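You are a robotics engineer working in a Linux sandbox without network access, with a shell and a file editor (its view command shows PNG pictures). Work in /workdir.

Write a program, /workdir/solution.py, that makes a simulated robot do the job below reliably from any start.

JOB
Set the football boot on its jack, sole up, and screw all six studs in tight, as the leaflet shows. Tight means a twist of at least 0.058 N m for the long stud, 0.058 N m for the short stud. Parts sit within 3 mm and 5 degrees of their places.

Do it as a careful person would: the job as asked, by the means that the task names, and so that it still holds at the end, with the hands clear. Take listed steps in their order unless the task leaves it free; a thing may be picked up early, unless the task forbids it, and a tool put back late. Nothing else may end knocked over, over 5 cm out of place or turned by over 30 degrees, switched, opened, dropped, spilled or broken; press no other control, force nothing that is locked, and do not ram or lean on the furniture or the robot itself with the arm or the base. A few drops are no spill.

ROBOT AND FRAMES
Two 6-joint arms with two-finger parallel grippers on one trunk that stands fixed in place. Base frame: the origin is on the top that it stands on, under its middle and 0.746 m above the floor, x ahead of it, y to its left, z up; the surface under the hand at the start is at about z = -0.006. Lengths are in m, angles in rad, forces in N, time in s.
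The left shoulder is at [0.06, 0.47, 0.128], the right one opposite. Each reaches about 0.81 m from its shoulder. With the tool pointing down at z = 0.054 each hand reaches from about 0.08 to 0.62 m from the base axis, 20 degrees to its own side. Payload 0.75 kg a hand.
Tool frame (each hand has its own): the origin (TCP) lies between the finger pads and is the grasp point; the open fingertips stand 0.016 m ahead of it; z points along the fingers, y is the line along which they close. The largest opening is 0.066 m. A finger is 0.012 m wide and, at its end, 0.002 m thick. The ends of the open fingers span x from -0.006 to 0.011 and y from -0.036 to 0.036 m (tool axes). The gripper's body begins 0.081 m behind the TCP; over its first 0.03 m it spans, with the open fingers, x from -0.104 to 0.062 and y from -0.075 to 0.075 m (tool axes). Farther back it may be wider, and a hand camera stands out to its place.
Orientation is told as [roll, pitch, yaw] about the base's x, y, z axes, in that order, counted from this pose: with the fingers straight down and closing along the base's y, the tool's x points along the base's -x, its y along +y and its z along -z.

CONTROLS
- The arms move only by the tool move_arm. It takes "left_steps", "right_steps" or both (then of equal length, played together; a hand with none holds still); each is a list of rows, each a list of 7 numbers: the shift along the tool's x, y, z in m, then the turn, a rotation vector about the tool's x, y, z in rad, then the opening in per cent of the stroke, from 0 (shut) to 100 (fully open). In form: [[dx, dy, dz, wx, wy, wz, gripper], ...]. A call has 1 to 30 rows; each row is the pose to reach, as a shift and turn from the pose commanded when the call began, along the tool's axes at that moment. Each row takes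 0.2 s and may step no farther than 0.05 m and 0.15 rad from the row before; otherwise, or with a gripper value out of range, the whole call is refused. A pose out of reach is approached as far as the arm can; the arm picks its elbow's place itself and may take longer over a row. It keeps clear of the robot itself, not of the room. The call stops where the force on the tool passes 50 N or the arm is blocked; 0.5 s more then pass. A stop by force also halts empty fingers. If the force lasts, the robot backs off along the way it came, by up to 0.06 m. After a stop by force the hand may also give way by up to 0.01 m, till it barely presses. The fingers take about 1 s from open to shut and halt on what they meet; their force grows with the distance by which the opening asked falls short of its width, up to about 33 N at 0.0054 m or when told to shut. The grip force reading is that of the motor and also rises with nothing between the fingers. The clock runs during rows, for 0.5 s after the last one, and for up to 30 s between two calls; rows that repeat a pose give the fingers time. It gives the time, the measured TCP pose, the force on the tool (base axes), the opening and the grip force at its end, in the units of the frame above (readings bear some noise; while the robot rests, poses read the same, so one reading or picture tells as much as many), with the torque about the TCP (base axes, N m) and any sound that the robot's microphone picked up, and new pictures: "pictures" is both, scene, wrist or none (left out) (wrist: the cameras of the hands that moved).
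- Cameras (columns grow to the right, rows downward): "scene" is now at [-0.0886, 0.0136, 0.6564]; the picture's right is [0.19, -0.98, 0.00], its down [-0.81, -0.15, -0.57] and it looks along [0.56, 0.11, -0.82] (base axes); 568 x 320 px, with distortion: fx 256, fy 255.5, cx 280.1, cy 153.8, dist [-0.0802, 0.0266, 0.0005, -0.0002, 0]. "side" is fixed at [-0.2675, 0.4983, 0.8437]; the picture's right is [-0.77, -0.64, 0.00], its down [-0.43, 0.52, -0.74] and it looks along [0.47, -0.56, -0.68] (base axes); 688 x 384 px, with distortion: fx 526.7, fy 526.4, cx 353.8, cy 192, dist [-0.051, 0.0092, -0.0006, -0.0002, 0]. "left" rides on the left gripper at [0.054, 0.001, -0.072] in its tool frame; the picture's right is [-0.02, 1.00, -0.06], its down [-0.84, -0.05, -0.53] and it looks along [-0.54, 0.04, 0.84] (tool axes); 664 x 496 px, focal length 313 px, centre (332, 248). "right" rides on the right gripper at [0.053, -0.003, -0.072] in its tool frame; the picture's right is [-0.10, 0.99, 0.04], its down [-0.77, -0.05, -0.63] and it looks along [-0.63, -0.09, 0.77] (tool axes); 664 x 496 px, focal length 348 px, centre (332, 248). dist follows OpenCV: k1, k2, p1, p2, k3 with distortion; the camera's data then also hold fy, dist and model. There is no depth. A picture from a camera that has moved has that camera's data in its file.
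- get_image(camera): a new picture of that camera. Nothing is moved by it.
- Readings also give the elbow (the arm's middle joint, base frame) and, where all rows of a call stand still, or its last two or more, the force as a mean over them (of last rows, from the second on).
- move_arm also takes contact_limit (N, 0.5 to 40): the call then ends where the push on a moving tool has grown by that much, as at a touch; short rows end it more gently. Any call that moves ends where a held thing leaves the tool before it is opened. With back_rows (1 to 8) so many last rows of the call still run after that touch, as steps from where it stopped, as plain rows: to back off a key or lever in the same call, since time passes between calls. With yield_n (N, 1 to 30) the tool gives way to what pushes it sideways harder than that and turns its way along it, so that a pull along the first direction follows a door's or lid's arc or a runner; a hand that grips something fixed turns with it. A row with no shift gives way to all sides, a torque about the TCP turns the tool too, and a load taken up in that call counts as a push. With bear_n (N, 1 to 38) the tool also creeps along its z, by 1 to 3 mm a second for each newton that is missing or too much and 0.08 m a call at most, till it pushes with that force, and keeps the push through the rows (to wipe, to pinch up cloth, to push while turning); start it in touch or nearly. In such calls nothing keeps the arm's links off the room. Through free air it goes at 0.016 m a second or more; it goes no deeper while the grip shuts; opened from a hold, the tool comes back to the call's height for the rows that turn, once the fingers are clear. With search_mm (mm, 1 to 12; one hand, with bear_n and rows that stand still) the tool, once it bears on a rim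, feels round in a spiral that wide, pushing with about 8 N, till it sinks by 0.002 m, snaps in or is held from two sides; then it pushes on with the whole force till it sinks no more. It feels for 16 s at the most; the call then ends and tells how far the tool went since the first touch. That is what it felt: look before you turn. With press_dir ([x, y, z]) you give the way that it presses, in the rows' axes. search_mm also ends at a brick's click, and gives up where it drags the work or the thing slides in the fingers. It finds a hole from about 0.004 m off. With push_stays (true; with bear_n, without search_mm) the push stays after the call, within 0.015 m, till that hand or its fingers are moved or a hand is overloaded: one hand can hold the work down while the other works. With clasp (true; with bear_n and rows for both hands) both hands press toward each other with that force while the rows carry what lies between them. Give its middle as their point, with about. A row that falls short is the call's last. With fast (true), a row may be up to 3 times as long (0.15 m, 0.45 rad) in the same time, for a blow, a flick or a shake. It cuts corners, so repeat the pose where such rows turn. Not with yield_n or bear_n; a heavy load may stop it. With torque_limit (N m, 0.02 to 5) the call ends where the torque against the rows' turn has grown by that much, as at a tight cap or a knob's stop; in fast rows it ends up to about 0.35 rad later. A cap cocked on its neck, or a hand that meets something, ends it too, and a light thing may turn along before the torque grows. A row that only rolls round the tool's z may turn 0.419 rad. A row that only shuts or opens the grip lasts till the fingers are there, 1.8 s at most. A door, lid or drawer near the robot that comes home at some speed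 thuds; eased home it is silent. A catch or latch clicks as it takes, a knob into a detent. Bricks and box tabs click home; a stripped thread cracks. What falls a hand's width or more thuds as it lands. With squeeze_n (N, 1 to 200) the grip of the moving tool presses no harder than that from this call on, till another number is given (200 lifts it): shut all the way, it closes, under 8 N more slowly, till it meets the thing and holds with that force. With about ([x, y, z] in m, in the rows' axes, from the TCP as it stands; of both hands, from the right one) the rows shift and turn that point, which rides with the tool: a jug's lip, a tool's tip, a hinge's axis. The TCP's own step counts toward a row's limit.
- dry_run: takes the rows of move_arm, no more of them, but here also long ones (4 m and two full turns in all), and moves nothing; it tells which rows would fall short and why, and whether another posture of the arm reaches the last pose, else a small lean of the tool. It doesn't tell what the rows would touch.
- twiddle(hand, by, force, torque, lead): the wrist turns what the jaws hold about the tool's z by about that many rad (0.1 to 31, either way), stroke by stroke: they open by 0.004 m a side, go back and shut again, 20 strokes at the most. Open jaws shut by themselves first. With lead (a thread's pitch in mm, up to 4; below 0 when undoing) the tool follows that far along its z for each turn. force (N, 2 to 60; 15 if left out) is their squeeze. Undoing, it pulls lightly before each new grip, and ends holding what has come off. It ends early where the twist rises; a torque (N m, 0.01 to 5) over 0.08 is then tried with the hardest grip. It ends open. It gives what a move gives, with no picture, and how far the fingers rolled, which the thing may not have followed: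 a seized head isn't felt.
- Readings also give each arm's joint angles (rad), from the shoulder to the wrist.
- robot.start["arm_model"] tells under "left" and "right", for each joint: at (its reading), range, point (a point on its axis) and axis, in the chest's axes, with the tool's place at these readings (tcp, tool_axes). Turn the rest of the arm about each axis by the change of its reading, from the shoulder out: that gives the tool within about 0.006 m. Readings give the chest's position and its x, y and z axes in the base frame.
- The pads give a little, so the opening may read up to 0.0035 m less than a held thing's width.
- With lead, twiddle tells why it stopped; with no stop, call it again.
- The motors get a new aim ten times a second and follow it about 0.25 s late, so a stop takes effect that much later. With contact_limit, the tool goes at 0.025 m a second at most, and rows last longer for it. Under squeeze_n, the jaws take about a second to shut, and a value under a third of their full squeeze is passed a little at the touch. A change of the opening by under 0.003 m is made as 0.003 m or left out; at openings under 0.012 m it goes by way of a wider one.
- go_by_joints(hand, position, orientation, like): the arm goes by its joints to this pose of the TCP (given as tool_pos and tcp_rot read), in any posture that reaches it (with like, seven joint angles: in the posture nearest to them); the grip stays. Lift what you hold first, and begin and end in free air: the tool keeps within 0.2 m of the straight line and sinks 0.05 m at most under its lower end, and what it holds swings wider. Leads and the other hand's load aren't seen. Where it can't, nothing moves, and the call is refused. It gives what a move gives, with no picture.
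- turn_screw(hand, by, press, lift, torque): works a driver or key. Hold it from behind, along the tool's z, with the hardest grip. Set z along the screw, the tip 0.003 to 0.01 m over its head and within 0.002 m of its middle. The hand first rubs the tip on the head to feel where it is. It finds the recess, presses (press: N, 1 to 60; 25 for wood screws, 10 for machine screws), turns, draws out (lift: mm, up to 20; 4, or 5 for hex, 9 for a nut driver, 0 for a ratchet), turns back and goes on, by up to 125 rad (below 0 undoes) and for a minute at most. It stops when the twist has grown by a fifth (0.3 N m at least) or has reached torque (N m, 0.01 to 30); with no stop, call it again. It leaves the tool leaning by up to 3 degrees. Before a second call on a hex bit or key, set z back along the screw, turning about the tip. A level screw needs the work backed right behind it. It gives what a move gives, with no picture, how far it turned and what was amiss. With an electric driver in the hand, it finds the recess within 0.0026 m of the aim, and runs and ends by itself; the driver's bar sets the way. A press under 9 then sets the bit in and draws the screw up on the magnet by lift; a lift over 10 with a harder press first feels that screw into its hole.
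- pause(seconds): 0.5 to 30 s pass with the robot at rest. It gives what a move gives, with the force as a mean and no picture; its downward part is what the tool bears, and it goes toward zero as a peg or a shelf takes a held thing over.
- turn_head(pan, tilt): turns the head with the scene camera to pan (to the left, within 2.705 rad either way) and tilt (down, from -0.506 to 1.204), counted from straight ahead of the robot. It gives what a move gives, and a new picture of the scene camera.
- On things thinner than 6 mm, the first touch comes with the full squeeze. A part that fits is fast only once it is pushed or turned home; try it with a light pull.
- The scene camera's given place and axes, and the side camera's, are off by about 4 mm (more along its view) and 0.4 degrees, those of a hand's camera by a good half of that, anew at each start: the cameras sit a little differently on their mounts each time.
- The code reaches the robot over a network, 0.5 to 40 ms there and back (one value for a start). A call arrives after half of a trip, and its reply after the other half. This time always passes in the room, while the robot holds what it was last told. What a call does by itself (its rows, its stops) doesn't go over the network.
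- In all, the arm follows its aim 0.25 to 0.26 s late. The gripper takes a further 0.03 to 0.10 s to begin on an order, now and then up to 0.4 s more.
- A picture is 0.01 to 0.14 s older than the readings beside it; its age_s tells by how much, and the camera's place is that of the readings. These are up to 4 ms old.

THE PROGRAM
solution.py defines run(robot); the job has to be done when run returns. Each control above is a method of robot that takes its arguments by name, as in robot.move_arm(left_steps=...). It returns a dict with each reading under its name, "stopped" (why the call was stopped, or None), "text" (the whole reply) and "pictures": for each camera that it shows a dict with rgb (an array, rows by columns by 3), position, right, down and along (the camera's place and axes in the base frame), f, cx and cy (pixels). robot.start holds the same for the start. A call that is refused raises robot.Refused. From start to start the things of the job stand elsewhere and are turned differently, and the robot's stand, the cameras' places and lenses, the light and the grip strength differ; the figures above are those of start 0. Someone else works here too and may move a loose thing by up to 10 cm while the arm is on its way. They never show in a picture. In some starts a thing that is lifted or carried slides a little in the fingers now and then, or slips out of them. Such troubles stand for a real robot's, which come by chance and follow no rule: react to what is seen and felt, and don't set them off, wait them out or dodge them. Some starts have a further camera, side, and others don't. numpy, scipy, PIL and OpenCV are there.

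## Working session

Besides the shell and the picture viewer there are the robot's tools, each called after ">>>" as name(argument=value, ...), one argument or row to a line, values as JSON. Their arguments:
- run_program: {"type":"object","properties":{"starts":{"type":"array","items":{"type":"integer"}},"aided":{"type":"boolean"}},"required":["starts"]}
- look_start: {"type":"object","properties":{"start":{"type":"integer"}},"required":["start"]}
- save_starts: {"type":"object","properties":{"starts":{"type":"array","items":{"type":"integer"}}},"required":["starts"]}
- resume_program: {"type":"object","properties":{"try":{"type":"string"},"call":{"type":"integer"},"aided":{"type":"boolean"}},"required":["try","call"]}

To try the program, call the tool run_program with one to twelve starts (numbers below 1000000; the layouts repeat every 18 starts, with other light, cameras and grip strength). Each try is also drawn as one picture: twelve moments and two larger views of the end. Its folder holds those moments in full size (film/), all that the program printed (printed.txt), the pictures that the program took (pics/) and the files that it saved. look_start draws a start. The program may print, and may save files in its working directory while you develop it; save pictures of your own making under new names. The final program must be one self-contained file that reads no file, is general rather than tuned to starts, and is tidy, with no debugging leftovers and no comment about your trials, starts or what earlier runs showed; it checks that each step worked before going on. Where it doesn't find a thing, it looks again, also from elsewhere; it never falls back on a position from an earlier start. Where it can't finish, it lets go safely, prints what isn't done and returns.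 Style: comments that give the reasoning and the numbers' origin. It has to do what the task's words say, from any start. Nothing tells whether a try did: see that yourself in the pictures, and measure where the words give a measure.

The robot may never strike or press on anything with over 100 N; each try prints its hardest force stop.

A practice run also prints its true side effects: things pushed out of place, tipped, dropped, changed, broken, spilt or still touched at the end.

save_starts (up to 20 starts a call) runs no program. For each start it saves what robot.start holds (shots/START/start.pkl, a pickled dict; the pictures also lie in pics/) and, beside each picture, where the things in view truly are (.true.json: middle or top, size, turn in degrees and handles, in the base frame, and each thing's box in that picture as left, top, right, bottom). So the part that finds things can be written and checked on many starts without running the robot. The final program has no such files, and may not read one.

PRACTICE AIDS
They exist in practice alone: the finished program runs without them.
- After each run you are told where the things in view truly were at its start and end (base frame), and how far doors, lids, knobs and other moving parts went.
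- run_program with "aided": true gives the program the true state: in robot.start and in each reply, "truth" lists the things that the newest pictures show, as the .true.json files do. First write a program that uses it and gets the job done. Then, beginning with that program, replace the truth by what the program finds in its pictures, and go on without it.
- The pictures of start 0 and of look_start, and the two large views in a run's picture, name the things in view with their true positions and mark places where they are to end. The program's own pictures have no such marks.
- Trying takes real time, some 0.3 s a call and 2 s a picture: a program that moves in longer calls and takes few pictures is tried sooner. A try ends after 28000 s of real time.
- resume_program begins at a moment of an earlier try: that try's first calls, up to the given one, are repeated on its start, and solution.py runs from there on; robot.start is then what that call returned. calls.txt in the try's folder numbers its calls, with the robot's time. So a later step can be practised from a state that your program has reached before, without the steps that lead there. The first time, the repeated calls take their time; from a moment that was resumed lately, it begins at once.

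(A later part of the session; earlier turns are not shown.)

```bash
cd /workdir && cat src/00_head.py src/10_geometry.py
```

```text
"""Set the football boot on its jack, sole up, and screw its six studs in tight."""

import functools
import itertools
import math
from operator import itemgetter

import cv2
import numpy as np
from scipy import ndimage
from scipy.linalg import block_diag
from scipy.optimize import least_squares
from scipy.spatial.transform import Rotation

MM = 0.001
UP = np.array([0.0, 0.0, 1.0])
LEVEL = np.eye(3)[:2]
RANDOM = np.random.default_rng(0)


class Trouble(Exception):
    """A step did not work; the message says which."""


# ---------------------------------------------------------------- geometry
# A pose is a 4 x 4 matrix that takes a thing's own frame into the base frame.

def unit(v):
    v = np.asarray(v, float)
    return v / np.maximum(np.linalg.norm(v, axis=-1, keepdims=True), 1e-12)


def length(v):
    return float(np.linalg.norm(v))


def rot_y(angle):
    c, s = math.cos(angle), math.sin(angle)
    return np.array([[c, 0, s], [0, 1, 0], [-s, 0, c]])


def rot_z(angle):
    c, s = math.cos(angle), math.sin(angle)
    return np.array([[c, -s, 0], [s, c, 0], [0, 0, 1]])


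def turn(vector):
    return Rotation.from_rotvec(vector).as_matrix()


def turn_of(matrix):
    return Rotation.from_matrix(matrix[:3, :3]).as_rotvec()


def pose(axes=np.eye(3), at=(0, 0, 0)):
    matrix = np.eye(4)
    matrix[:3, :3], matrix[:3, 3] = axes, at
    return matrix


def shift(by):
    return pose(at=by)


def raised(matrix, by):
    return shift(by * UP) @ matrix


def inverse(matrix):
    return pose(matrix[:3, :3].T, -matrix[:3, :3].T @ matrix[:3, 3])


def carry(matrix, points):
    """Points of a thing's own frame, in the frame that its pose is given in."""
    return np.asarray(points) @ matrix[:3, :3].T + matrix[:3, 3]


def axes_from(z, x):
    """Axes with this z, and with x as near to the given one as can be."""
    z = unit(z)
    y = unit(np.cross(z, x))
    return np.column_stack([np.cross(y, z), y, z])


def heading(vector):
    return math.atan2(vector[1], vector[0])


def angle_between(a, b):
    return math.acos(np.clip(unit(a) @ unit(b), -1, 1))


def between(a, b, part):
    axes = a[:3, :3] @ turn(part * turn_of(inverse(a) @ b))
    return pose(axes, a[:3, 3] + part * (b[:3, 3] - a[:3, 3]))


def straight(a, b, step, turn_step=0.12):
    """Poses on the straight way from a to b, a itself left out."""
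    way = inverse(a) @ b
    count = max(1, math.ceil(max(length(way[:3, 3]) / step, length(turn_of(way)) / turn_step)))
    return [between(a, b, k / count) for k in range(1, count + 1)]


def varied(matrix, changes):
    """One pose for each row of changes: a shift and a turn, in the pose's own axes."""
    steps = np.tile(np.eye(4), (len(changes), 1, 1))
    steps[:, :3, 3], steps[:, :3, :3] = changes[:, :3], turn(changes[:, 3:6])
    return matrix @ steps


def count_near(place, places):
    return sum(length(place - other) < 0.01 for other in places)


def grid(*axes):
    return np.stack(np.meshgrid(*axes, indexing="ij"), -1)


def climb(score, start, spread, rounds=8, count=120):
    """Maximise a score of many rows of numbers at once, by sampling round the best ones."""
    best, spread = np.array(start, float), np.array(spread, float)
    middle, top = best, -np.inf
    for _ in range(rounds):
        trials = middle + spread * RANDOM.standard_normal((count, len(best)))
        trials[0], trials[1] = best, middle
        values = score(trials)
        elite = trials[np.argsort(-values)[:max(5, count // 12)]]
        best, middle, top = elite[0], elite.mean(0), values.max()
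        spread = 0.35 * spread + 0.65 * elite.std(0)
    return best, float(top)


# -------------------------------------------------------------- kinematics
# Links and ranges are those of robot.start["arm_model"]. The six angles are waist, shoulder,
# elbow, forearm roll, wrist bend and wrist roll, counted as the right arm counts them.

SHOULDER = {"left": np.array([0.06, 0.47, 0.128]), "right": np.array([0.06, -0.47, 0.128])}
UPPER_ARM, CRANK, FOREARM, HAND = 0.3059, 0.196, 0.3, 0.1998
# Inside the true ranges, and off the stretched elbow and wrist, where the arm is ill to steer.
LOWEST = np.array([-2.9, -1.6, 0.5, -2.85, 0.3, -2.85])
HIGHEST = np.array([2.9, 1.15, 3.0, 2.85, 2.08, 2.85])
OPEN = 0.066


def chain(side, q):
    """The elbow, the wrist and the tool's pose at these joint angles."""
    waist = rot_z(q[0])
    elbow = SHOULDER[side] + UPPER_ARM * (waist @ rot_y(q[1] + CRANK))[:, 2]
    forearm = waist @ rot_y(q[1] + q[2])
    wrist = elbow + FOREARM * forearm[:, 2]
    tool = forearm @ rot_z(q[3]) @ rot_y(q[4]) @ rot_z(q[5])
    return elbow, wrist, pose(tool, wrist + HAND * tool[:, 2])


def tool_pose(side, q):
    return chain(side, q)[2]


def joints_for(side, tool):
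    """The joint angles for a tool pose, elbow up; out of reach, the elbow comes out straight."""
    wrist = tool[:3, 3] - HAND * tool[:3, 2] - SHOULDER[side]
    cosine = (wrist @ wrist - UPPER_ARM ** 2 - FOREARM ** 2) / (2 * UPPER_ARM * FOREARM)
    bend = math.acos(min(1, max(-1, cosine)))
    lean = (math.atan2(math.hypot(wrist[0], wrist[1]), wrist[2])
            - math.atan2(FOREARM * math.sin(bend), UPPER_ARM + FOREARM * math.cos(bend)))
    rest = (rot_z(heading(wrist)) @ rot_y(lean + bend)).T @ tool[:3, :3]
    return np.array([heading(wrist), lean - CRANK, bend + CRANK, heading(rest[:, 2]),
                     math.acos(min(1, max(-1, rest[2, 2]))), math.atan2(rest[2, 1], -rest[2, 0])])


def in_range(q):
    return bool(np.all(q >= LOWEST) and np.all(q <= HIGHEST))


def awkwardness(q):
    """0 for an easy posture; grows by 1 for each joint that is at the end of its range."""
    room = np.minimum(q - LOWEST, HIGHEST - q)
    return float(np.sum(np.clip(1 - room / 0.5, 0, None) ** 2) + 0.05 * q[3] ** 2)


# --------------------------------------------------------------- obstacles

def box(frame, low, high, rounding=0.0):
    """A solid between two corners in a frame, its upright edges rounded by this radius."""
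    low, high = np.array(low, float), np.array(high, float)
    return frame @ shift((low + high) / 2), (high - low) / 2, rounding


def rod(a, b, radius):
    frame = pose(axes_from(np.subtract(b, a), [0.3, 1, 0.1]), a)
    return box(frame, [-radius, -radius, 0], [radius, radius, length(np.subtract(b, a))], radius)


class Solids:
    """Boxes, packed so that many points are tested against all of them at once."""

    def __init__(self, boxes):
        backs = np.array([inverse(frame) for frame, _, _ in boxes])
        self.axes, self.offsets = backs[:, :3, :3], backs[:, :3, 3:]
        self.halves = np.array([half for _, half, _ in boxes])[:, :, None]
        self.roundings = np.array([rounding for _, _, rounding in boxes])[:, None]

    def local(self, points):
        return self.axes @ np.reshape(points, (-1, 3)).T + self.offsets

    def distance(self, points):
        """From each point to the nearest solid; negative inside one."""
        x, y, z = (np.abs(self.local(points)) - self.halves).transpose(1, 0, 2)
        x, y = x + self.roundings, y + self.roundings
        flat = np.where((x > 0) & (y > 0), np.sqrt(x * x + y * y), np.maximum(x, y))
        flat -= self.roundings
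        out = np.where((flat > 0) & (z > 0), np.sqrt(flat * flat + z * z), np.maximum(flat, z))
        return out.min(0)

    def hide(self, eye, points):
        """Which points have a solid between them and the eye."""
        start = self.local(eye)
        way = self.local(points) - start + 1e-12
        first, second = (-self.halves - start) / way, (self.halves - start) / way
        enter, leave = np.minimum(first, second).max(1), np.maximum(first, second).min(1)
        return ((enter < leave) & (enter < 1) & (leave > 0)).any(0)


def finger_points(opening, sign):
    """Points on one finger in the tool frame: a wedge, as measured in pictures of the hand."""
    points = []
    for z in (16, 12, 8, 3, -3, -10, -18, -27, -37, -48, -60):
        low, high = -2 - 0.36 * (16 - z), 7.7 + 0.27 * (16 - z)
        outside = np.interp(z, [-60, -40, 0, 16], [29, 24, 7.8, 2.3])
        across = np.linspace(low, high, 3 + int((high - low) / 13))
        points += [(x, y, z) for x in across for y in (0.1 * min(16 - z, 40), outside)]
    return (np.array(points) * MM + [0, opening / 2, 0]) * [1, sign, 1]


def hand_balls(opening):
    """The hand as rows of x, y, z and radius in the tool frame."""
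    fingers = np.vstack([finger_points(opening, 1), finger_points(opening, -1)])
    body = [(x, y, -98, 20) for x in (-18, 18) for y in (-60, -30, 0, 30, 60)]     # the rail
    body += [(52, 0, -76, 11), (45, 0, -92, 13)]                                   # the camera
    body += [(x, y, z, 20) for x, z in ((-50, -112), (-70, -100), (-86, -104), (-86, -130), (-50, -140))
             for y in (-7, 7)]                                                     # the bracket
    body += [(0, 0, z, 40) for z in (-135, -165, -200)]                            # the motors
    # The farther from the tip, the coarser the points lie, so they get some thickness there.
    return np.vstack([np.column_stack([fingers, 0.06 * (0.016 - fingers[:, 2])]),
                      np.array(body) * MM])


def moved_balls(frame, balls):
    return np.column_stack([carry(frame, balls[:, :3]), balls[:, 3]])


def padded(balls, share):
    """The balls with room round them that grows with the distance from the fingertips."""
    room = share * np.linalg.norm(balls[:, :3] - [0.003, 0, 0.016], axis=1) - 0.02 * share
    return balls + np.outer(np.maximum(room, 0), [0, 0, 0, 1])


def cheapest(choices):
    """Of rows that begin with a cost, the rest of the best one; None if all are infinite."""
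    best = min(choices, key=itemgetter(0), default=[math.inf])
    return best[1:] if best[0] < math.inf else None
```

```bash
cd /workdir && cat src/20_arm.py
```

```text
# -------------------------------------------------------------------- arms

# How far each joint's command must lead it before it moves (rad), from slow to-and-fro steps.
FRICTION = np.array([3.5, 10.5, 6.5, 2.5, 1.5, 6.0]) * 0.001
NO_LOAD = np.zeros((0, 4))


class Arm:
    """One arm, steered by where its tool truly is.

    The joints read wrong by constant offsets, and the two long links bend a little with
    reach; `errors` holds these (6 + 2 numbers) and the camera's error on its bracket (6).
    A command must also lead the reading by the joint's sag and friction.
    """

    def __init__(self, robot, side, obstacles):
        self.robot, self.side, self.obstacles = robot, side, obstacles
        self.other = None         # the other arm
        self.opening = OPEN
        self.held = None          # the pose of what is held, in the tool frame,
        self.load = NO_LOAD       # and balls round it
        self.free_twists = [0.13] * 5       # read while rolling freely; at first, the usual value
        self.read(robot.start)
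        self.forget_command()
        self.forget_errors()

    def read(self, reply):
        self.reply = reply
        axes = Rotation.from_euler("xyz", reply[self.side + "_tcp_rot"]).as_matrix()
        self.as_read = pose(axes @ np.diag([-1, 1, -1]), reply[self.side + "_tool_pos"])
        self.q_read = joints_for(self.side, self.as_read)
        self.width = reply[self.side + "_width"]

    def forget_command(self):
        """The robot has moved its command by itself: count on from where the arm is."""
        self.command, self.sag = self.q_read.copy(), np.zeros(6)

    def forget_errors(self):
        """Till they are known, the margin that is kept free on the way has to cover them."""
        self.errors, self.margin = np.zeros(14), 0.03

    @staticmethod
    def joint_error(q, errors):
        outer = FOREARM * math.sin(q[1] + q[2])
        reach = UPPER_ARM * math.sin(q[1] + CRANK) + outer
        return errors[:6] + [0, errors[6] * (reach - 0.4), errors[7] * (outer - 0.28), 0, 0, 0]

    @property
    def q(self):
        return self.q_read + self.joint_error(self.q_read, self.errors)

    @property
    def tool(self):
        return tool_pose(self.side, self.q)

    def send(self, commands, **options):
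        """Play joint commands as rows; gives the reason if the robot stopped them."""
        for first in range(0, len(commands), 30):
            part = commands[first:first + 30]
            back = inverse(tool_pose(self.side, self.command))
            ways = [back @ tool_pose(self.side, q) for q in part]
            grip = min(100.0, 100 * self.opening / OPEN)
            rows = [[*map(float, way[:3, 3]), *map(float, turn_of(way)), grip] for way in ways]
            self.read(self.robot.move_arm(**{self.side + "_steps": rows}, **options))
            self.other.read(self.reply)     # it sags when it is handed a load
            self.command = part[-1]
            if self.reply["stopped"]:
                self.forget_command()
                return self.reply["stopped"]
        return None

    def follow(self, path, free=True, **options):
        """Go through these true joint angles. In free air, the lag that is left tells the sag."""
        before = last = self.q_read
        lead = np.clip(self.command - self.q_read - self.sag, -FRICTION, FRICTION)
        commands = []
        for q in path:
            wanted = q - self.joint_error(q - self.errors[:6], self.errors)
            # Steps of 3 mrad and more take up all the friction; smaller ones only a share.
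            lead = np.clip(lead + (wanted - last) * FRICTION / 0.0015, -FRICTION, FRICTION)
            commands.append(wanted + self.sag + lead)
            last = wanted
        stopped = self.send(commands + commands[-1:], **options)
        if free and not stopped:
            lead, moved = self.command - self.q_read - self.sag, self.q_read - before
            expected = np.where(np.abs(moved) > 0.002, self.command - last - self.sag,
                                np.clip(lead, -FRICTION, FRICTION))
            self.sag += 0.8 * (lead - expected)
        return stopped

    def through(self, tools, **options):
        path = [joints_for(self.side, tool) for tool in tools]
        if np.abs(np.diff([self.q] + path, axis=0)).max() > 0.5:
            raise Trouble(f"the {self.side} arm cannot go straight from here")
        stopped = self.follow(path, **options)
        if stopped:
            raise Trouble(f"the {self.side} arm was {stopped}")

    def line(self, goal, step=0.015, **options):
        self.through(straight(self.tool, goal, step), **options)

    def press_along(self, tools, force):
        """Go down till the tool bears with this force, and keep that up through these poses."""
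        down = [float(part) for part in -self.as_read[2, :3]]
        self.through([self.tool] * 6 + tools + tools[-1:] * 5, free=False, bear_n=force, press_dir=down)
        # The command has crept down too, to some 17 mm below where it would carry the load.
        aim = tool_pose(self.side, self.command - self.sag)
        self.command = joints_for(self.side, raised(aim, self.as_read[2, 3] - 0.017 - aim[2, 3]))
        self.sag = np.zeros(6)

    def settle(self, goal, point=(0, 0, 0), within=1.0 * MM, along=1.5 * MM, tries=5):
        """Bring a point of the tool frame to where the goal pose has it; gives the miss.

        The wrist has far less friction than shoulder and elbow, so it alone makes the last
        corrections across the tool, at the price of a fraction of a degree.
        """
        target, sag = carry(goal, point), self.sag.copy()
        for _ in range(tries):
            # Lag that no sag explains means touch: asking for more would only press harder.
            self.sag = np.clip(self.sag, sag - 0.01, sag + 0.01)
            tool = self.tool
            miss = tool[:3, :3].T @ (target - carry(tool, point))
            if abs(miss[2]) > along or length(turn_of(inverse(tool) @ goal)) > 0.03:
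                self.line(goal)
            elif length(miss[:2]) > within:
                self.swing(miss, point)
            else:
                break
        return target - carry(self.tool, point)

    def swing(self, by, point, **options):
        """Move a point across the tool (tool axes) by turning the hand about the wrist."""
        swing = turn(np.array([-by[1], by[0], 0]) / (HAND + point[2]))
        goal = self.tool @ pose(swing, -HAND * UP) @ shift(HAND * UP)
        return self.follow([joints_for(self.side, goal)], **options)

    def roll(self, by):
        """Turn the last joint alone; such rows may be 0.419 rad long."""
        parts = np.linspace(0, by, math.ceil(abs(by) / 0.41) + 1)[1:]
        return self.send([self.command + part * np.eye(6)[5] for part in parts])

    def force(self, way):
        """The force against a push along this way as read, the joints' friction included."""
        return float(-way @ self.reply[self.side + "_wrist_force"])

    def twist(self):
        """The torque against a forward roll as read, the joint's own friction included."""
        return float(-self.as_read[:3, 2] @ self.reply[self.side + "_wrist_torque"])

    def grip(self, opening, squeeze=200):
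        """Work the fingers; gives their width. Their jolt frees the joints, so the push that
        friction was holding back is eased first."""
        lead = np.clip(self.command - self.q_read - self.sag, -FRICTION, FRICTION)
        self.opening = opening
        if opening:
            self.held, self.load = None, NO_LOAD
        self.send([self.q_read + self.sag + 0.3 * lead] * 2, squeeze_n=squeeze)
        return self.width

    def hold(self, held, balls):
        self.held, self.load = held, moved_balls(held, balls)

    def placing(self, frame):
        """The tool pose that brings what is held to this pose."""
        return frame @ inverse(self.held)

    def effort(self, tools, solids, balls):
        """How awkward these tool poses are; infinite if one is out of reach or touches."""
        joints = [joints_for(self.side, tool) for tool in tools]
        if all(in_range(q) for q in joints) and all(
                self.clearance(q, solids, balls) > 0 for q in joints):
            return max(map(awkwardness, joints))
        return math.inf

    def clearance(self, q, solids, balls):
        """The least gap between the solids and this arm with these balls on its tool."""
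        elbow, wrist, tool = chain(self.side, q)
        links = np.vstack([np.linspace(elbow, wrist, 7), 0.7 * elbow + 0.3 * SHOULDER[self.side]])
        gaps = solids.distance(np.vstack([carry(tool, balls[:, :3]), links]))
        return float(np.min(gaps - np.r_[balls[:, 3], [0.045] * len(links)]))

    def surroundings(self, opening):
        return Solids(self.obstacles(self)), np.vstack([hand_balls(opening), self.load])

    def solids(self, q):
        """This arm and its load as an obstacle to the other."""
        elbow, wrist, tool = chain(self.side, q)
        half, load = self.width / 2, self.load[:, :3]
        return [rod(SHOULDER[self.side], elbow, 0.05), rod(elbow, wrist, 0.045),
                box(tool, load.min(0, initial=0), load.max(0, initial=0)),
                box(tool, [-0.04, -0.04, -0.24], [0.04, 0.04, -0.08], 0.02),
                box(tool, [-0.106, -0.03, -0.16], [0.065, 0.03, -0.06]),
                box(tool, [-0.036, -0.077, -0.12], [0.036, 0.077, -0.06]),
                box(tool, [-0.024, -half - 0.03, -0.06], [0.033, half + 0.03, -0.02]),
                box(tool, [-0.012, -half - 0.015, -0.02], [0.021, half + 0.015, 0.016])]

    def route(self, goal, margin, flare):
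        """Joint-space corners of a clear way to the goal, or None. Next to an end that is itself
        tighter than the margin, the way need only open out by `flare` for each m."""
        solids, balls = self.surroundings(self.opening or self.width)
        start = self.q
        ends = [(q, self.clearance(q, solids, balls) - MM) for q in (start, goal)]

        def room(q):
            """How far the arm may go from here without a new test; 0 if it is too tight here."""
            needed = min(margin, *(gap + flare * span(q, end) for end, gap in ends))
            gap = self.clearance(q, solids, balls)
            return 0 if gap < needed else max(gap - needed / 2, 2 * MM)

        def open_way(a, b):
            pieces = [(a, b)]
            for a, b in pieces:
                middle = (a + b) / 2
                free = room(middle)
                if not free:
                    return False
                pieces += [(a, middle), (middle, b)] if span(a, b) > 2 * free else []
            return True

        def span(a, b):
            # About the farthest that any part of the arm goes: each joint's lever, in m.
            return float(np.abs(b - a) @ [0.5, 0.5, 0.4, 0.2, 0.2, 0.11])

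        def shortened(corners):
            last = next(k for k in reversed(range(len(corners)))
                        if k < 2 or open_way(corners[0], corners[k]))
            return corners[:1] + (shortened(corners[last:]) if last else [])

        if open_way(start, goal):
            return [start, goal]
        # Two trees of ways grow from the ends, by short steps and by long ones, till they meet.
        trees = [[[start]], [[goal]]]
        for attempt in range(600):
            own, other = trees[attempt % 2], trees[1 - attempt % 2]
            if attempt % 4 < 2:
                tool = tool_pose(self.side, own[RANDOM.integers(len(own))][-1])
                q = joints_for(self.side, shift(RANDOM.normal(0.03 * UP, 0.025)) @ tool
                               @ pose(turn(RANDOM.normal(0, 0.08, 3))))
            else:
                q = start + (goal - start) * RANDOM.uniform(-0.1, 1.1)
                q += min(1.0, 0.15 + attempt / 200) * RANDOM.normal(0, [0.5, 0.3, 0.4, 0.7, 0.5, 0.9])
                q[1:3] -= RANDOM.uniform(0, 0.25, 2)        # there is more room higher up
            q = np.clip(q, LOWEST, HIGHEST)
            branch = min(own, key=lambda path: span(path[-1], q))
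            if not (room(q) and open_way(branch[-1], q)):
                continue
            own.append(branch + [q])
            for facing in sorted(other, key=lambda path: span(path[-1], q))[:3]:
                if open_way(q, facing[-1]):
                    corners = own[-1] + facing[::-1]
                    return shortened(corners[::-1] if attempt % 2 else corners)
        return None

    def rows_between(self, a, b):
        """Joint angles on the way from a to b, spaced as rows may be, and closer near things."""
        fine = np.linspace(a, b, 101)
        steps = np.diff([tool_pose(self.side, q) for q in fine], axis=0)
        # Rows needed for each fine step, with room under the limits of 0.05 m and 0.15 rad.
        rows = np.maximum(np.linalg.norm(steps[:, :3, 3], axis=1) / 0.034,
                          np.linalg.norm(steps[:, :3, :3], axis=(1, 2)) / 2 ** 0.5 / 0.115)
        rows = np.maximum(rows, np.abs(b - a).max() / 100 / 0.25)
        # The arm cuts corners, and a stop takes a row's time, so both shrink with the row.
        solids, balls = self.surroundings(self.opening or self.width)
        gaps = np.array([self.clearance(q, solids, balls) for q in fine[2::4]])
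        rows = np.r_[0, np.cumsum(rows / np.clip(gaps / 0.04, 0.25, 1).repeat(4))]
        marks = np.linspace(0, rows[-1], math.ceil(rows[-1] + 1e-6) + 1)
        marks[0] = 0.3 * marks[1]       # a short first row takes up the friction
        return [a + (b - a) * part for part in np.interp(marks, rows, np.linspace(0, 1, 101))]

    def travel(self, goal, opening=None):
        """Go to a tool pose by a clear way; the fingers narrow before it or widen after it."""
        if opening and opening < self.opening:
            self.grip(opening)
        q = joints_for(self.side, goal)
        reached = length(tool_pose(self.side, q) - goal) < MM
        corners = reached and (self.route(q, self.margin, 0.2) or self.route(q, self.margin / 2, 0.04))
        if not corners:
            raise Trouble(f"the {self.side} arm finds no clear way")
        stopped = self.follow([q for leg in zip(corners, corners[1:]) for q in self.rows_between(*leg)])
        if stopped:
            raise Trouble(f"the {self.side} arm was {stopped}")
        if opening and opening > self.opening:
            self.grip(opening)

    def park(self):
        """Out to its own side, where it hides nothing and is in nobody's way."""
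        place = SHOULDER[self.side] + [0.24, 0, 0.14]
        if length(self.tool[:3, 3] - place) > 0.04:
            self.travel(pose(np.diag([-1.0, 1, -1]), place))
```

```bash
cd /workdir && cat src/84_fetch.py
```

```text
# ------------------------------------------------ finding and fetching studs

KINDS = ["short"] * 4 + ["long"] * 2        # for each socket, in the leaflet's order
ASTRIDE = 0.027                             # the opening round a stud: 5 mm to spare on each side
PUSHING = 0.006                             # makes the two tips one square pusher
HOVER = 0.025
CATCH = 0.25                                # the turn with which the thread takes hold


def make_out(views, place, bench):
    """The stud that best explains these pictures of a place, with its fit and lead."""
    found, pixel = [], views[0].project(place)
    for ground in np.unique(bench.ground(place + ring(0.012))):
        for kind in DOME:
            stud = Stud(kind, shift(views[0].on_level(pixel, ground + FLAT * bench.mm)), bench.mm)
            fit, lead = stud.fit_resting(views, ground)
            if colour_kind(views[0], stud.place) == kind:
                found += [(stud, fit, lead)] if bench.ground(stud.place) == ground else []
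                break
    stud, fit, lead = max(found, key=itemgetter(1), default=(stud, 0, 0))
    # One picture cannot tell on which side of a step it lies.
    return stud, fit, lead if len(found) <= len(views) else 0


def inspect(shop, place):
    """Look closely at a place, from more sides while in doubt; tells if a stud was found."""
    bench, arm = shop.bench, shop.nearest_arm(place)
    views, toward = [], -UP
    for _ in range(3):
        view = shop.look_at(arm, place + ring(0.012, 0.008, 8), (0.13, 0.3), 0.9, toward)
        for known in shop.studs:
            known.hide_in(view, 1)
        if not views:
            place = next((spot for spot in likely_places([view], bench, Solids(shop.things()))
                          if length(spot - place) < 0.02), place)
        views.append(view)
        # Studs fit by 0.9 to 1.7; corners of other things by under 0.8, and in one view only.
        stud, fit, lead = make_out(views, place, bench)
        note("inspect", view.no, stud.kind, fit, stud.place * 1e3, stud, lead)
        if fit < 0.45 or (fit > 0.9 and lead > 0.15):
            break
        place, toward = stud.place, 0.7 * rot_z(2.1) @ unit((place - view.eye) * [1, 1, 0]) - UP
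    found = fit > 0.73 and all(length(stud.place - known.place) > 0.012 for known in shop.studs)
    shop.studs += [stud] if found else []
    return found


def wide_views(shop):
    """Fresh pictures of the whole table: from the head, and from a hand over each part."""
    for arm in shop.arms:
        arm.park()
    views = [shop.overview()]
    for y in (0.22, 0.03, -0.14, -0.32):
        for x in (0.16, 0.36):
            place = np.array([x, y, shop.bench.table + 0.02]) + RANDOM.uniform(-0.03, 0.03, 3) * [1, 1, 0]
            # Looking aslant toward the jack also shows what lies under the boot.
            toward = RANDOM.uniform(0, 0.7) * unit(shop.bench.jack[:3, 3] - place) - UP
            views.append(shop.look_at(shop.nearest_arm(place), place + ring(0.05, 0, 8), (0.3, 0.42),
                                      0.9, toward))
    return views


def search(shop, places):
    """Inspect these places in turn till all studs are known, or a few were in vain."""
    limit = len(shop.blanks) + 3 + shop.setbacks
    for place in places:
        if len(shop.studs) == len(KINDS) or len(shop.blanks) == limit:
            break
        if all(length(place - stud.place) > 0.012 for stud in shop.studs):
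            try:
                found = inspect(shop, place)
            except Trouble:         # no hand gets there for now
                found = False
            shop.blanks += [] if found else [place]


def survey(shop, views):
    """Search the likeliest places in these pictures, first those that were not tried before."""
    for view, known in itertools.product(views, shop.studs):
        known.hide_in(view, 3)
    search(shop, sorted(likely_places(views, shop.bench, Solids(shop.furniture())),
                        key=lambda place: count_near(place, shop.blanks)))


def find_missing(shop):
    search(shop, shop.leads[::-1])
    shop.leads = []
    if len(shop.studs) < len(KINDS):
        survey(shop, wide_views(shop))


def pinch(frame, axes, opening):
    """The tool pose, in a stud's frame, that has it as deep between the fingers as the ground
    lets it: the fingertips stay 1 mm above what the stud lies on."""
    grip = pose(axes) @ shift([-0.003, 0, -0.0105])
    tool = frame @ grip
    tips = carry(tool, np.vstack([finger_points(opening, sign)[:6] for sign in (1, -1)]))
    too_low = frame[2, 3] - (FLAT - 1.2) * MM - tips[:, 2].min()
    return backed(grip, max(0, too_low) / max(0.3, -tool[2, 2]))


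def side_grip(frame, slant, lean=0.0, flip=0.0):
    """A pinch across the hexagon, the fingers `slant` off the stem's direction and leaning
    sideways by `lean`. Unless it is flipped, the camera is on the dome's side."""
    sine, cosine = math.sin(slant), math.cos(slant)
    axes = rot_z(lean) @ axes_from([0, -sine, -cosine], [0, -cosine, sine]) @ rot_z(flip)
    return pinch(frame, axes, ASTRIDE)


def pick_effort(arm, tool, solids, opening=ASTRIDE):
    """What it costs to come down to this pose and shut the fingers: more for each side on which
    they would touch something if they came 3 mm off."""
    hand = np.vstack([hand_balls(opening), hand_balls(2 * FLAT * MM)])
    cost = arm.effort([raised(tool, by) for by in (0, HOVER / 2, HOVER)], solids, padded(hand, 0.04))
    if cost < math.inf:
        roomy = moved_balls(tool, padded(hand, 0.09))
        cost += sum(0.7 * np.any(solids.distance(roomy[:, :3] + aside) < roomy[:, 3])
                    for aside in ring(3 * MM, MM, 8))
    return cost


def stud_in(shop, socket, spin):
    """The pose of a stud whose tip is just at a socket's mouth."""
    mouth = shop.boot @ shift(SOCKETS[socket] * shop.bench.mm)
    return mouth @ pose(rot_y(math.pi) @ rot_z(spin), TIP * shop.bench.mm * UP)


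def peeking(tool):
    """Up and back from a socket, so that the camera sees it over the held stud."""
    return shift(0.024 * UP - 0.027 * unit(tool[:3, 2] * [1, 1, 0])) @ tool


def best_spin(shop, arm, socket, grip, solids, room=0.12):
    """The cost and the side from which a stud in this grip is best brought to a socket."""
    balls, choices = padded(hand_balls(ASTRIDE), room), []
    for spin in np.radians(np.arange(0, 360, 12)):
        tool, turned = (stud_in(shop, socket, spin - by) @ grip for by in (0, CATCH))
        choices.append((arm.effort([tool, turned, raised(tool, HOVER), peeking(tool)], solids, balls),
                        spin))
    return min(choices)


def direct_plans(shop, stud, sockets):
    """Rows of cost, stud, arm, grip and socket: the ways to take it straight to a socket."""
    solids, plans = Solids(shop.things(but=stud)), []
    for arm, slant in itertools.product(shop.arms, np.radians([30, 40, 47, 55, 63, 72, 80])):
        grips = [(3 * abs(lean), side_grip(stud.frame, slant, lean)) for lean in (0, -0.2, 0.2)]
        cost, grip = min(((extra + pick_effort(arm, stud.frame @ grip, solids), grip)
                          for extra, grip in grips), key=itemgetter(0))
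        if cost < math.inf:
            # About 55 degrees shares the turn out well and lets the camera see the stud's tilt.
            # After a setback, chance has a say, so that a way that failed is not just repeated.
            cost += 2 * abs(slant - 0.96) + 0.3 * shop.setbacks * RANDOM.uniform()
            plans += [(cost + best_spin(shop, arm, socket, grip, solids)[0], stud, arm, grip, socket)
                      for socket in sockets]
    return plans


def any_grips(frame):
    """Rows of extra cost, grip and opening, for merely moving a stud."""
    upright = angle_between(frame[:3, 2], UP)
    grips = [(abs(slant - upright) + 3 * abs(lean), side_grip(frame, slant, lean, flip), ASTRIDE)
             for slant in np.radians(np.arange(30, 151, 15)) for lean in (0, -0.2, 0.2)
             for flip in (0, math.pi)]
    if abs(upright - math.pi / 2) < 0.2:
        # End to end, for a stud that lies along an edge.
        grips += [(1 + abs(lean), pinch(frame, rot_z(lean) @ axes_from([0, -1, 0], [way, 0, 0]), 0.034),
                   0.034) for lean in np.arange(-0.75, 0.8, 0.25) for way in (1, -1)]
    return grips


def pick_stud(shop, stud, arm, grip, opening=ASTRIDE):
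    arm.other.park()
    arm.travel(raised(stud.frame @ grip, HOVER), opening)
    view = shop.picture(arm)
    shop.lose(stud)
    shop.misses.append(stud.place)
    before = stud.frame
    fit = stud.find_again(view)
    rival = Stud(stud.kind, stud.frame, stud.mm).fit_resting([view], shop.bench.ground(stud.place))[0]
    frame = stud.frame
    note("pick", view.no, arm.side, stud.kind, fit, (frame - before)[:3, 3] * 1e3, rival, stud)
    if fit < max(0.45, rival - 0.3):
        raise Trouble(f"a {stud.kind} stud no longer lies as it was seen")
    arm.line(raised(frame @ grip, 0.004), 0.005)
    miss = arm.settle(frame @ grip, inverse(grip)[:3, 3], 0.8 * MM, MM)
    # In free air it gets to within 3 mm; if not, a finger has come down on something. Where
    # that keeps happening, a shallower hold has to do.
    width = arm.grip(0) if length(miss) < (3 + 0.5 * count_near(stud.place, shop.misses)) * MM else 0
    note("gripped", miss * 1e3, width)
    if not 0.012 < width < opening - 0.008:
        arm.grip(opening)
        arm.line(raised(arm.tool, HOVER))
        raise Trouble(f"the fingers did not close on the {stud.kind} stud")
    arm.hold(inverse(grip), stud.balls())
    shop.in_hand = stud
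    arm.line(raised(arm.tool, HOVER), 0.006)
    del shop.leads[-1], shop.misses[-1]


def free_place(shop, arm, grip, opening):
    """Where a stud in this grip can be laid so that it is easy to fetch later."""
    bench, hand = shop.bench, padded(hand_balls(opening), 0.04)
    solids = Solids(shop.things() + boot_solids(seat_pose(bench), bench.mm))
    places = grid(np.arange(0.12, 0.45, 0.025), np.arange(-0.36, 0.36, 0.025), [0.0]).reshape(-1, 3)
    places[:, 2] = bench.table + FLAT * bench.mm
    around = np.vstack([ring(radius, 0, 12) for radius in (0.01, 0.025, 0.04)])
    places = [place for place in places if solids.distance(place + around).min() > 0.006]
    choices = []
    for count, place in enumerate(sorted(places, key=lambda place: length(place - arm.tool[:3, 3]))):
        for way in np.radians(np.arange(0, 360, 30)):
            frame = pose(rot_z(way) @ turn([math.pi / 2, 0, 0]), place)
            cost = arm.effort([frame @ grip, raised(frame @ grip, 0.04)], solids, hand)
            if cost < math.inf:
                later = min(max(pick_effort(taker, frame @ side_grip(frame, slant), solids)
                                for slant in (0.82, 1.1)) for taker in shop.arms)
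                choices.append((cost + 3 * later + shop.setbacks * RANDOM.uniform(), frame))
        # The longer it has looked, the less choosy it is.
        choice = cheapest(choice for choice in choices if choice[0] < 1.5 + 0.1 * count)
        if choice:
            return choice[0]
    raise Trouble("there is no free place to lay a stud")


def lay_down(shop, arm):
    stud, grip, opening = shop.in_hand, inverse(arm.held), arm.width + 0.012
    # The side that faces away from the hand goes down, a flat if a small lean gives that.
    lean = heading(grip[:3, 2]) + math.pi / 2
    grip = pose(rot_z(np.clip(math.remainder(lean, math.pi / 3), -0.2, 0.2) - lean)) @ grip
    lying = pose(turn([math.pi / 2, 0, 0]))
    grip = max(grip, pinch(lying, grip[:3, :3], opening), key=lambda grip: grip[1, 3])
    # A hand that had room only beside the plate is held steeper; the stud then lands end first.
    hand = padded(hand_balls(opening), 0.06 + 0.05 * shop.setbacks)
    while np.min(carry(grip, hand[:, :3])[:, 1] - hand[:, 3]) < -FLAT * stud.mm:
        grip = pose(turn([math.copysign(0.05, grip[2, 2]), 0, 0]), [0, 0.7 * MM, 0]) @ grip
    stud.frame = free_place(shop, arm, grip, opening)
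    tool = stud.frame @ grip
    arm.travel(raised(tool, HOVER))
    arm.line(raised(tool, 0.004), 0.005)
    arm.settle(tool, arm.held[:3, 3], tries=2)
    arm.grip(opening)
    shop.in_hand = None
    shop.leads.append(stud.place)
    arm.line(raised(arm.tool, 0.04), 0.006)
    find_missing(shop)


def nudge(shop, stud):
    """Push a stud that the fingers cannot get round into the open, with their tips nearly shut."""
    others, everything = Solids(shop.things(but=stud)), Solids(shop.things())
    balls = padded(hand_balls(PUSHING), 0.06) + [0, 0, 0, 1.2 * MM]
    around = np.vstack([ring(radius, 0, 12) for radius in (0.012, 0.02, 0.03)])
    choices = []
    for way in ring(1):
        track = stud.place + np.outer(np.linspace(0, 0.03, 7), way)
        gaps = others.distance(track)
        cramped = np.mean(others.distance(track[-1] + around) < 0.004)
        for _ in range(80 if gaps.min() > gaps[0] - MM else 0):
            height, aside, lean = RANDOM.uniform([-0.006, -0.003, 0], [0.0045, 0.003, 1.1])
            axes = (turn(lean ** 2 * RANDOM.choice(ring(1))) @ axes_from(-UP, way)
                    @ rot_z(RANDOM.integers(4) * math.pi / 2))
            tool = pose(axes, stud.place + height * UP + aside * np.cross(UP, way))
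            start, end = (shift(by * way) @ tool @ shift([-0.003, 0, -0.016]) for by in (-0.02, 0.018))
            for arm in shop.arms:
                cost = arm.effort([start, raised(start, HOVER)], everything, balls)
                if cost < math.inf:
                    cost += arm.effort(straight(start, end, 0.005) + [raised(end, HOVER)], others, balls)
                    choices.append((cost + 8 * cramped + 100 * (height + abs(aside)) + lean ** 2,
                                    arm, start, end, track[-1]))
    choice = cheapest(choices)
    if choice is None:
        return False
    arm, start, end, place = choice
    arm.other.park()
    arm.travel(raised(start, HOVER), PUSHING)
    arm.line(raised(start, 0.004), 0.005)
    arm.settle(start, 0.016 * UP, along=MM)
    shop.lose(stud)
    shop.misses.append(stud.place)
    shop.leads.append(place)
    arm.line(end, 0.003)
    note("nudged", arm.side, (end - start)[:3, 3] * 1e3, (arm.tool - end)[:3, 3] * 1e3, start[:3, 2], stud)
    arm.line(raised(end, HOVER), 0.006)
    find_missing(shop)
    return True


def move_stud(shop, stud):
    """Get a stud that is hard to fetch to where it is easier; tells whether it was reached."""
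    solids = Solids(shop.things(but=stud))
    misses = count_near(stud.place, shop.misses)
    cost, arm, *hold = min(
        ((extra + misses * RANDOM.uniform() + pick_effort(arm, stud.frame @ grip, solids, opening),
          arm, grip, opening) for extra, grip, opening in any_grips(stud.frame) for arm in shop.arms),
        key=itemgetter(0))
    # Where the best grip is cramped on most sides, a push comes first; then the two take turns.
    if (cost == math.inf or (misses + (cost > 5)) % 2) and nudge(shop, stud):
        return True
    if cost < math.inf:
        pick_stud(shop, stud, arm, *hold)
        lay_down(shop, arm)
    return cost < math.inf


def is_handy(shop, stud):
    """Whether it can be taken with ease to any of its sockets once the boot is on the jack."""
    standing, shop.boot = shop.boot, seat_pose(shop.bench)
    sockets = {socket for socket, kind in enumerate(KINDS) if kind == stud.kind}
    reached = {plan[-1] for plan in direct_plans(shop, stud, sockets) if plan[0] < 2.5}
    shop.boot = standing
    return reached == sockets
```

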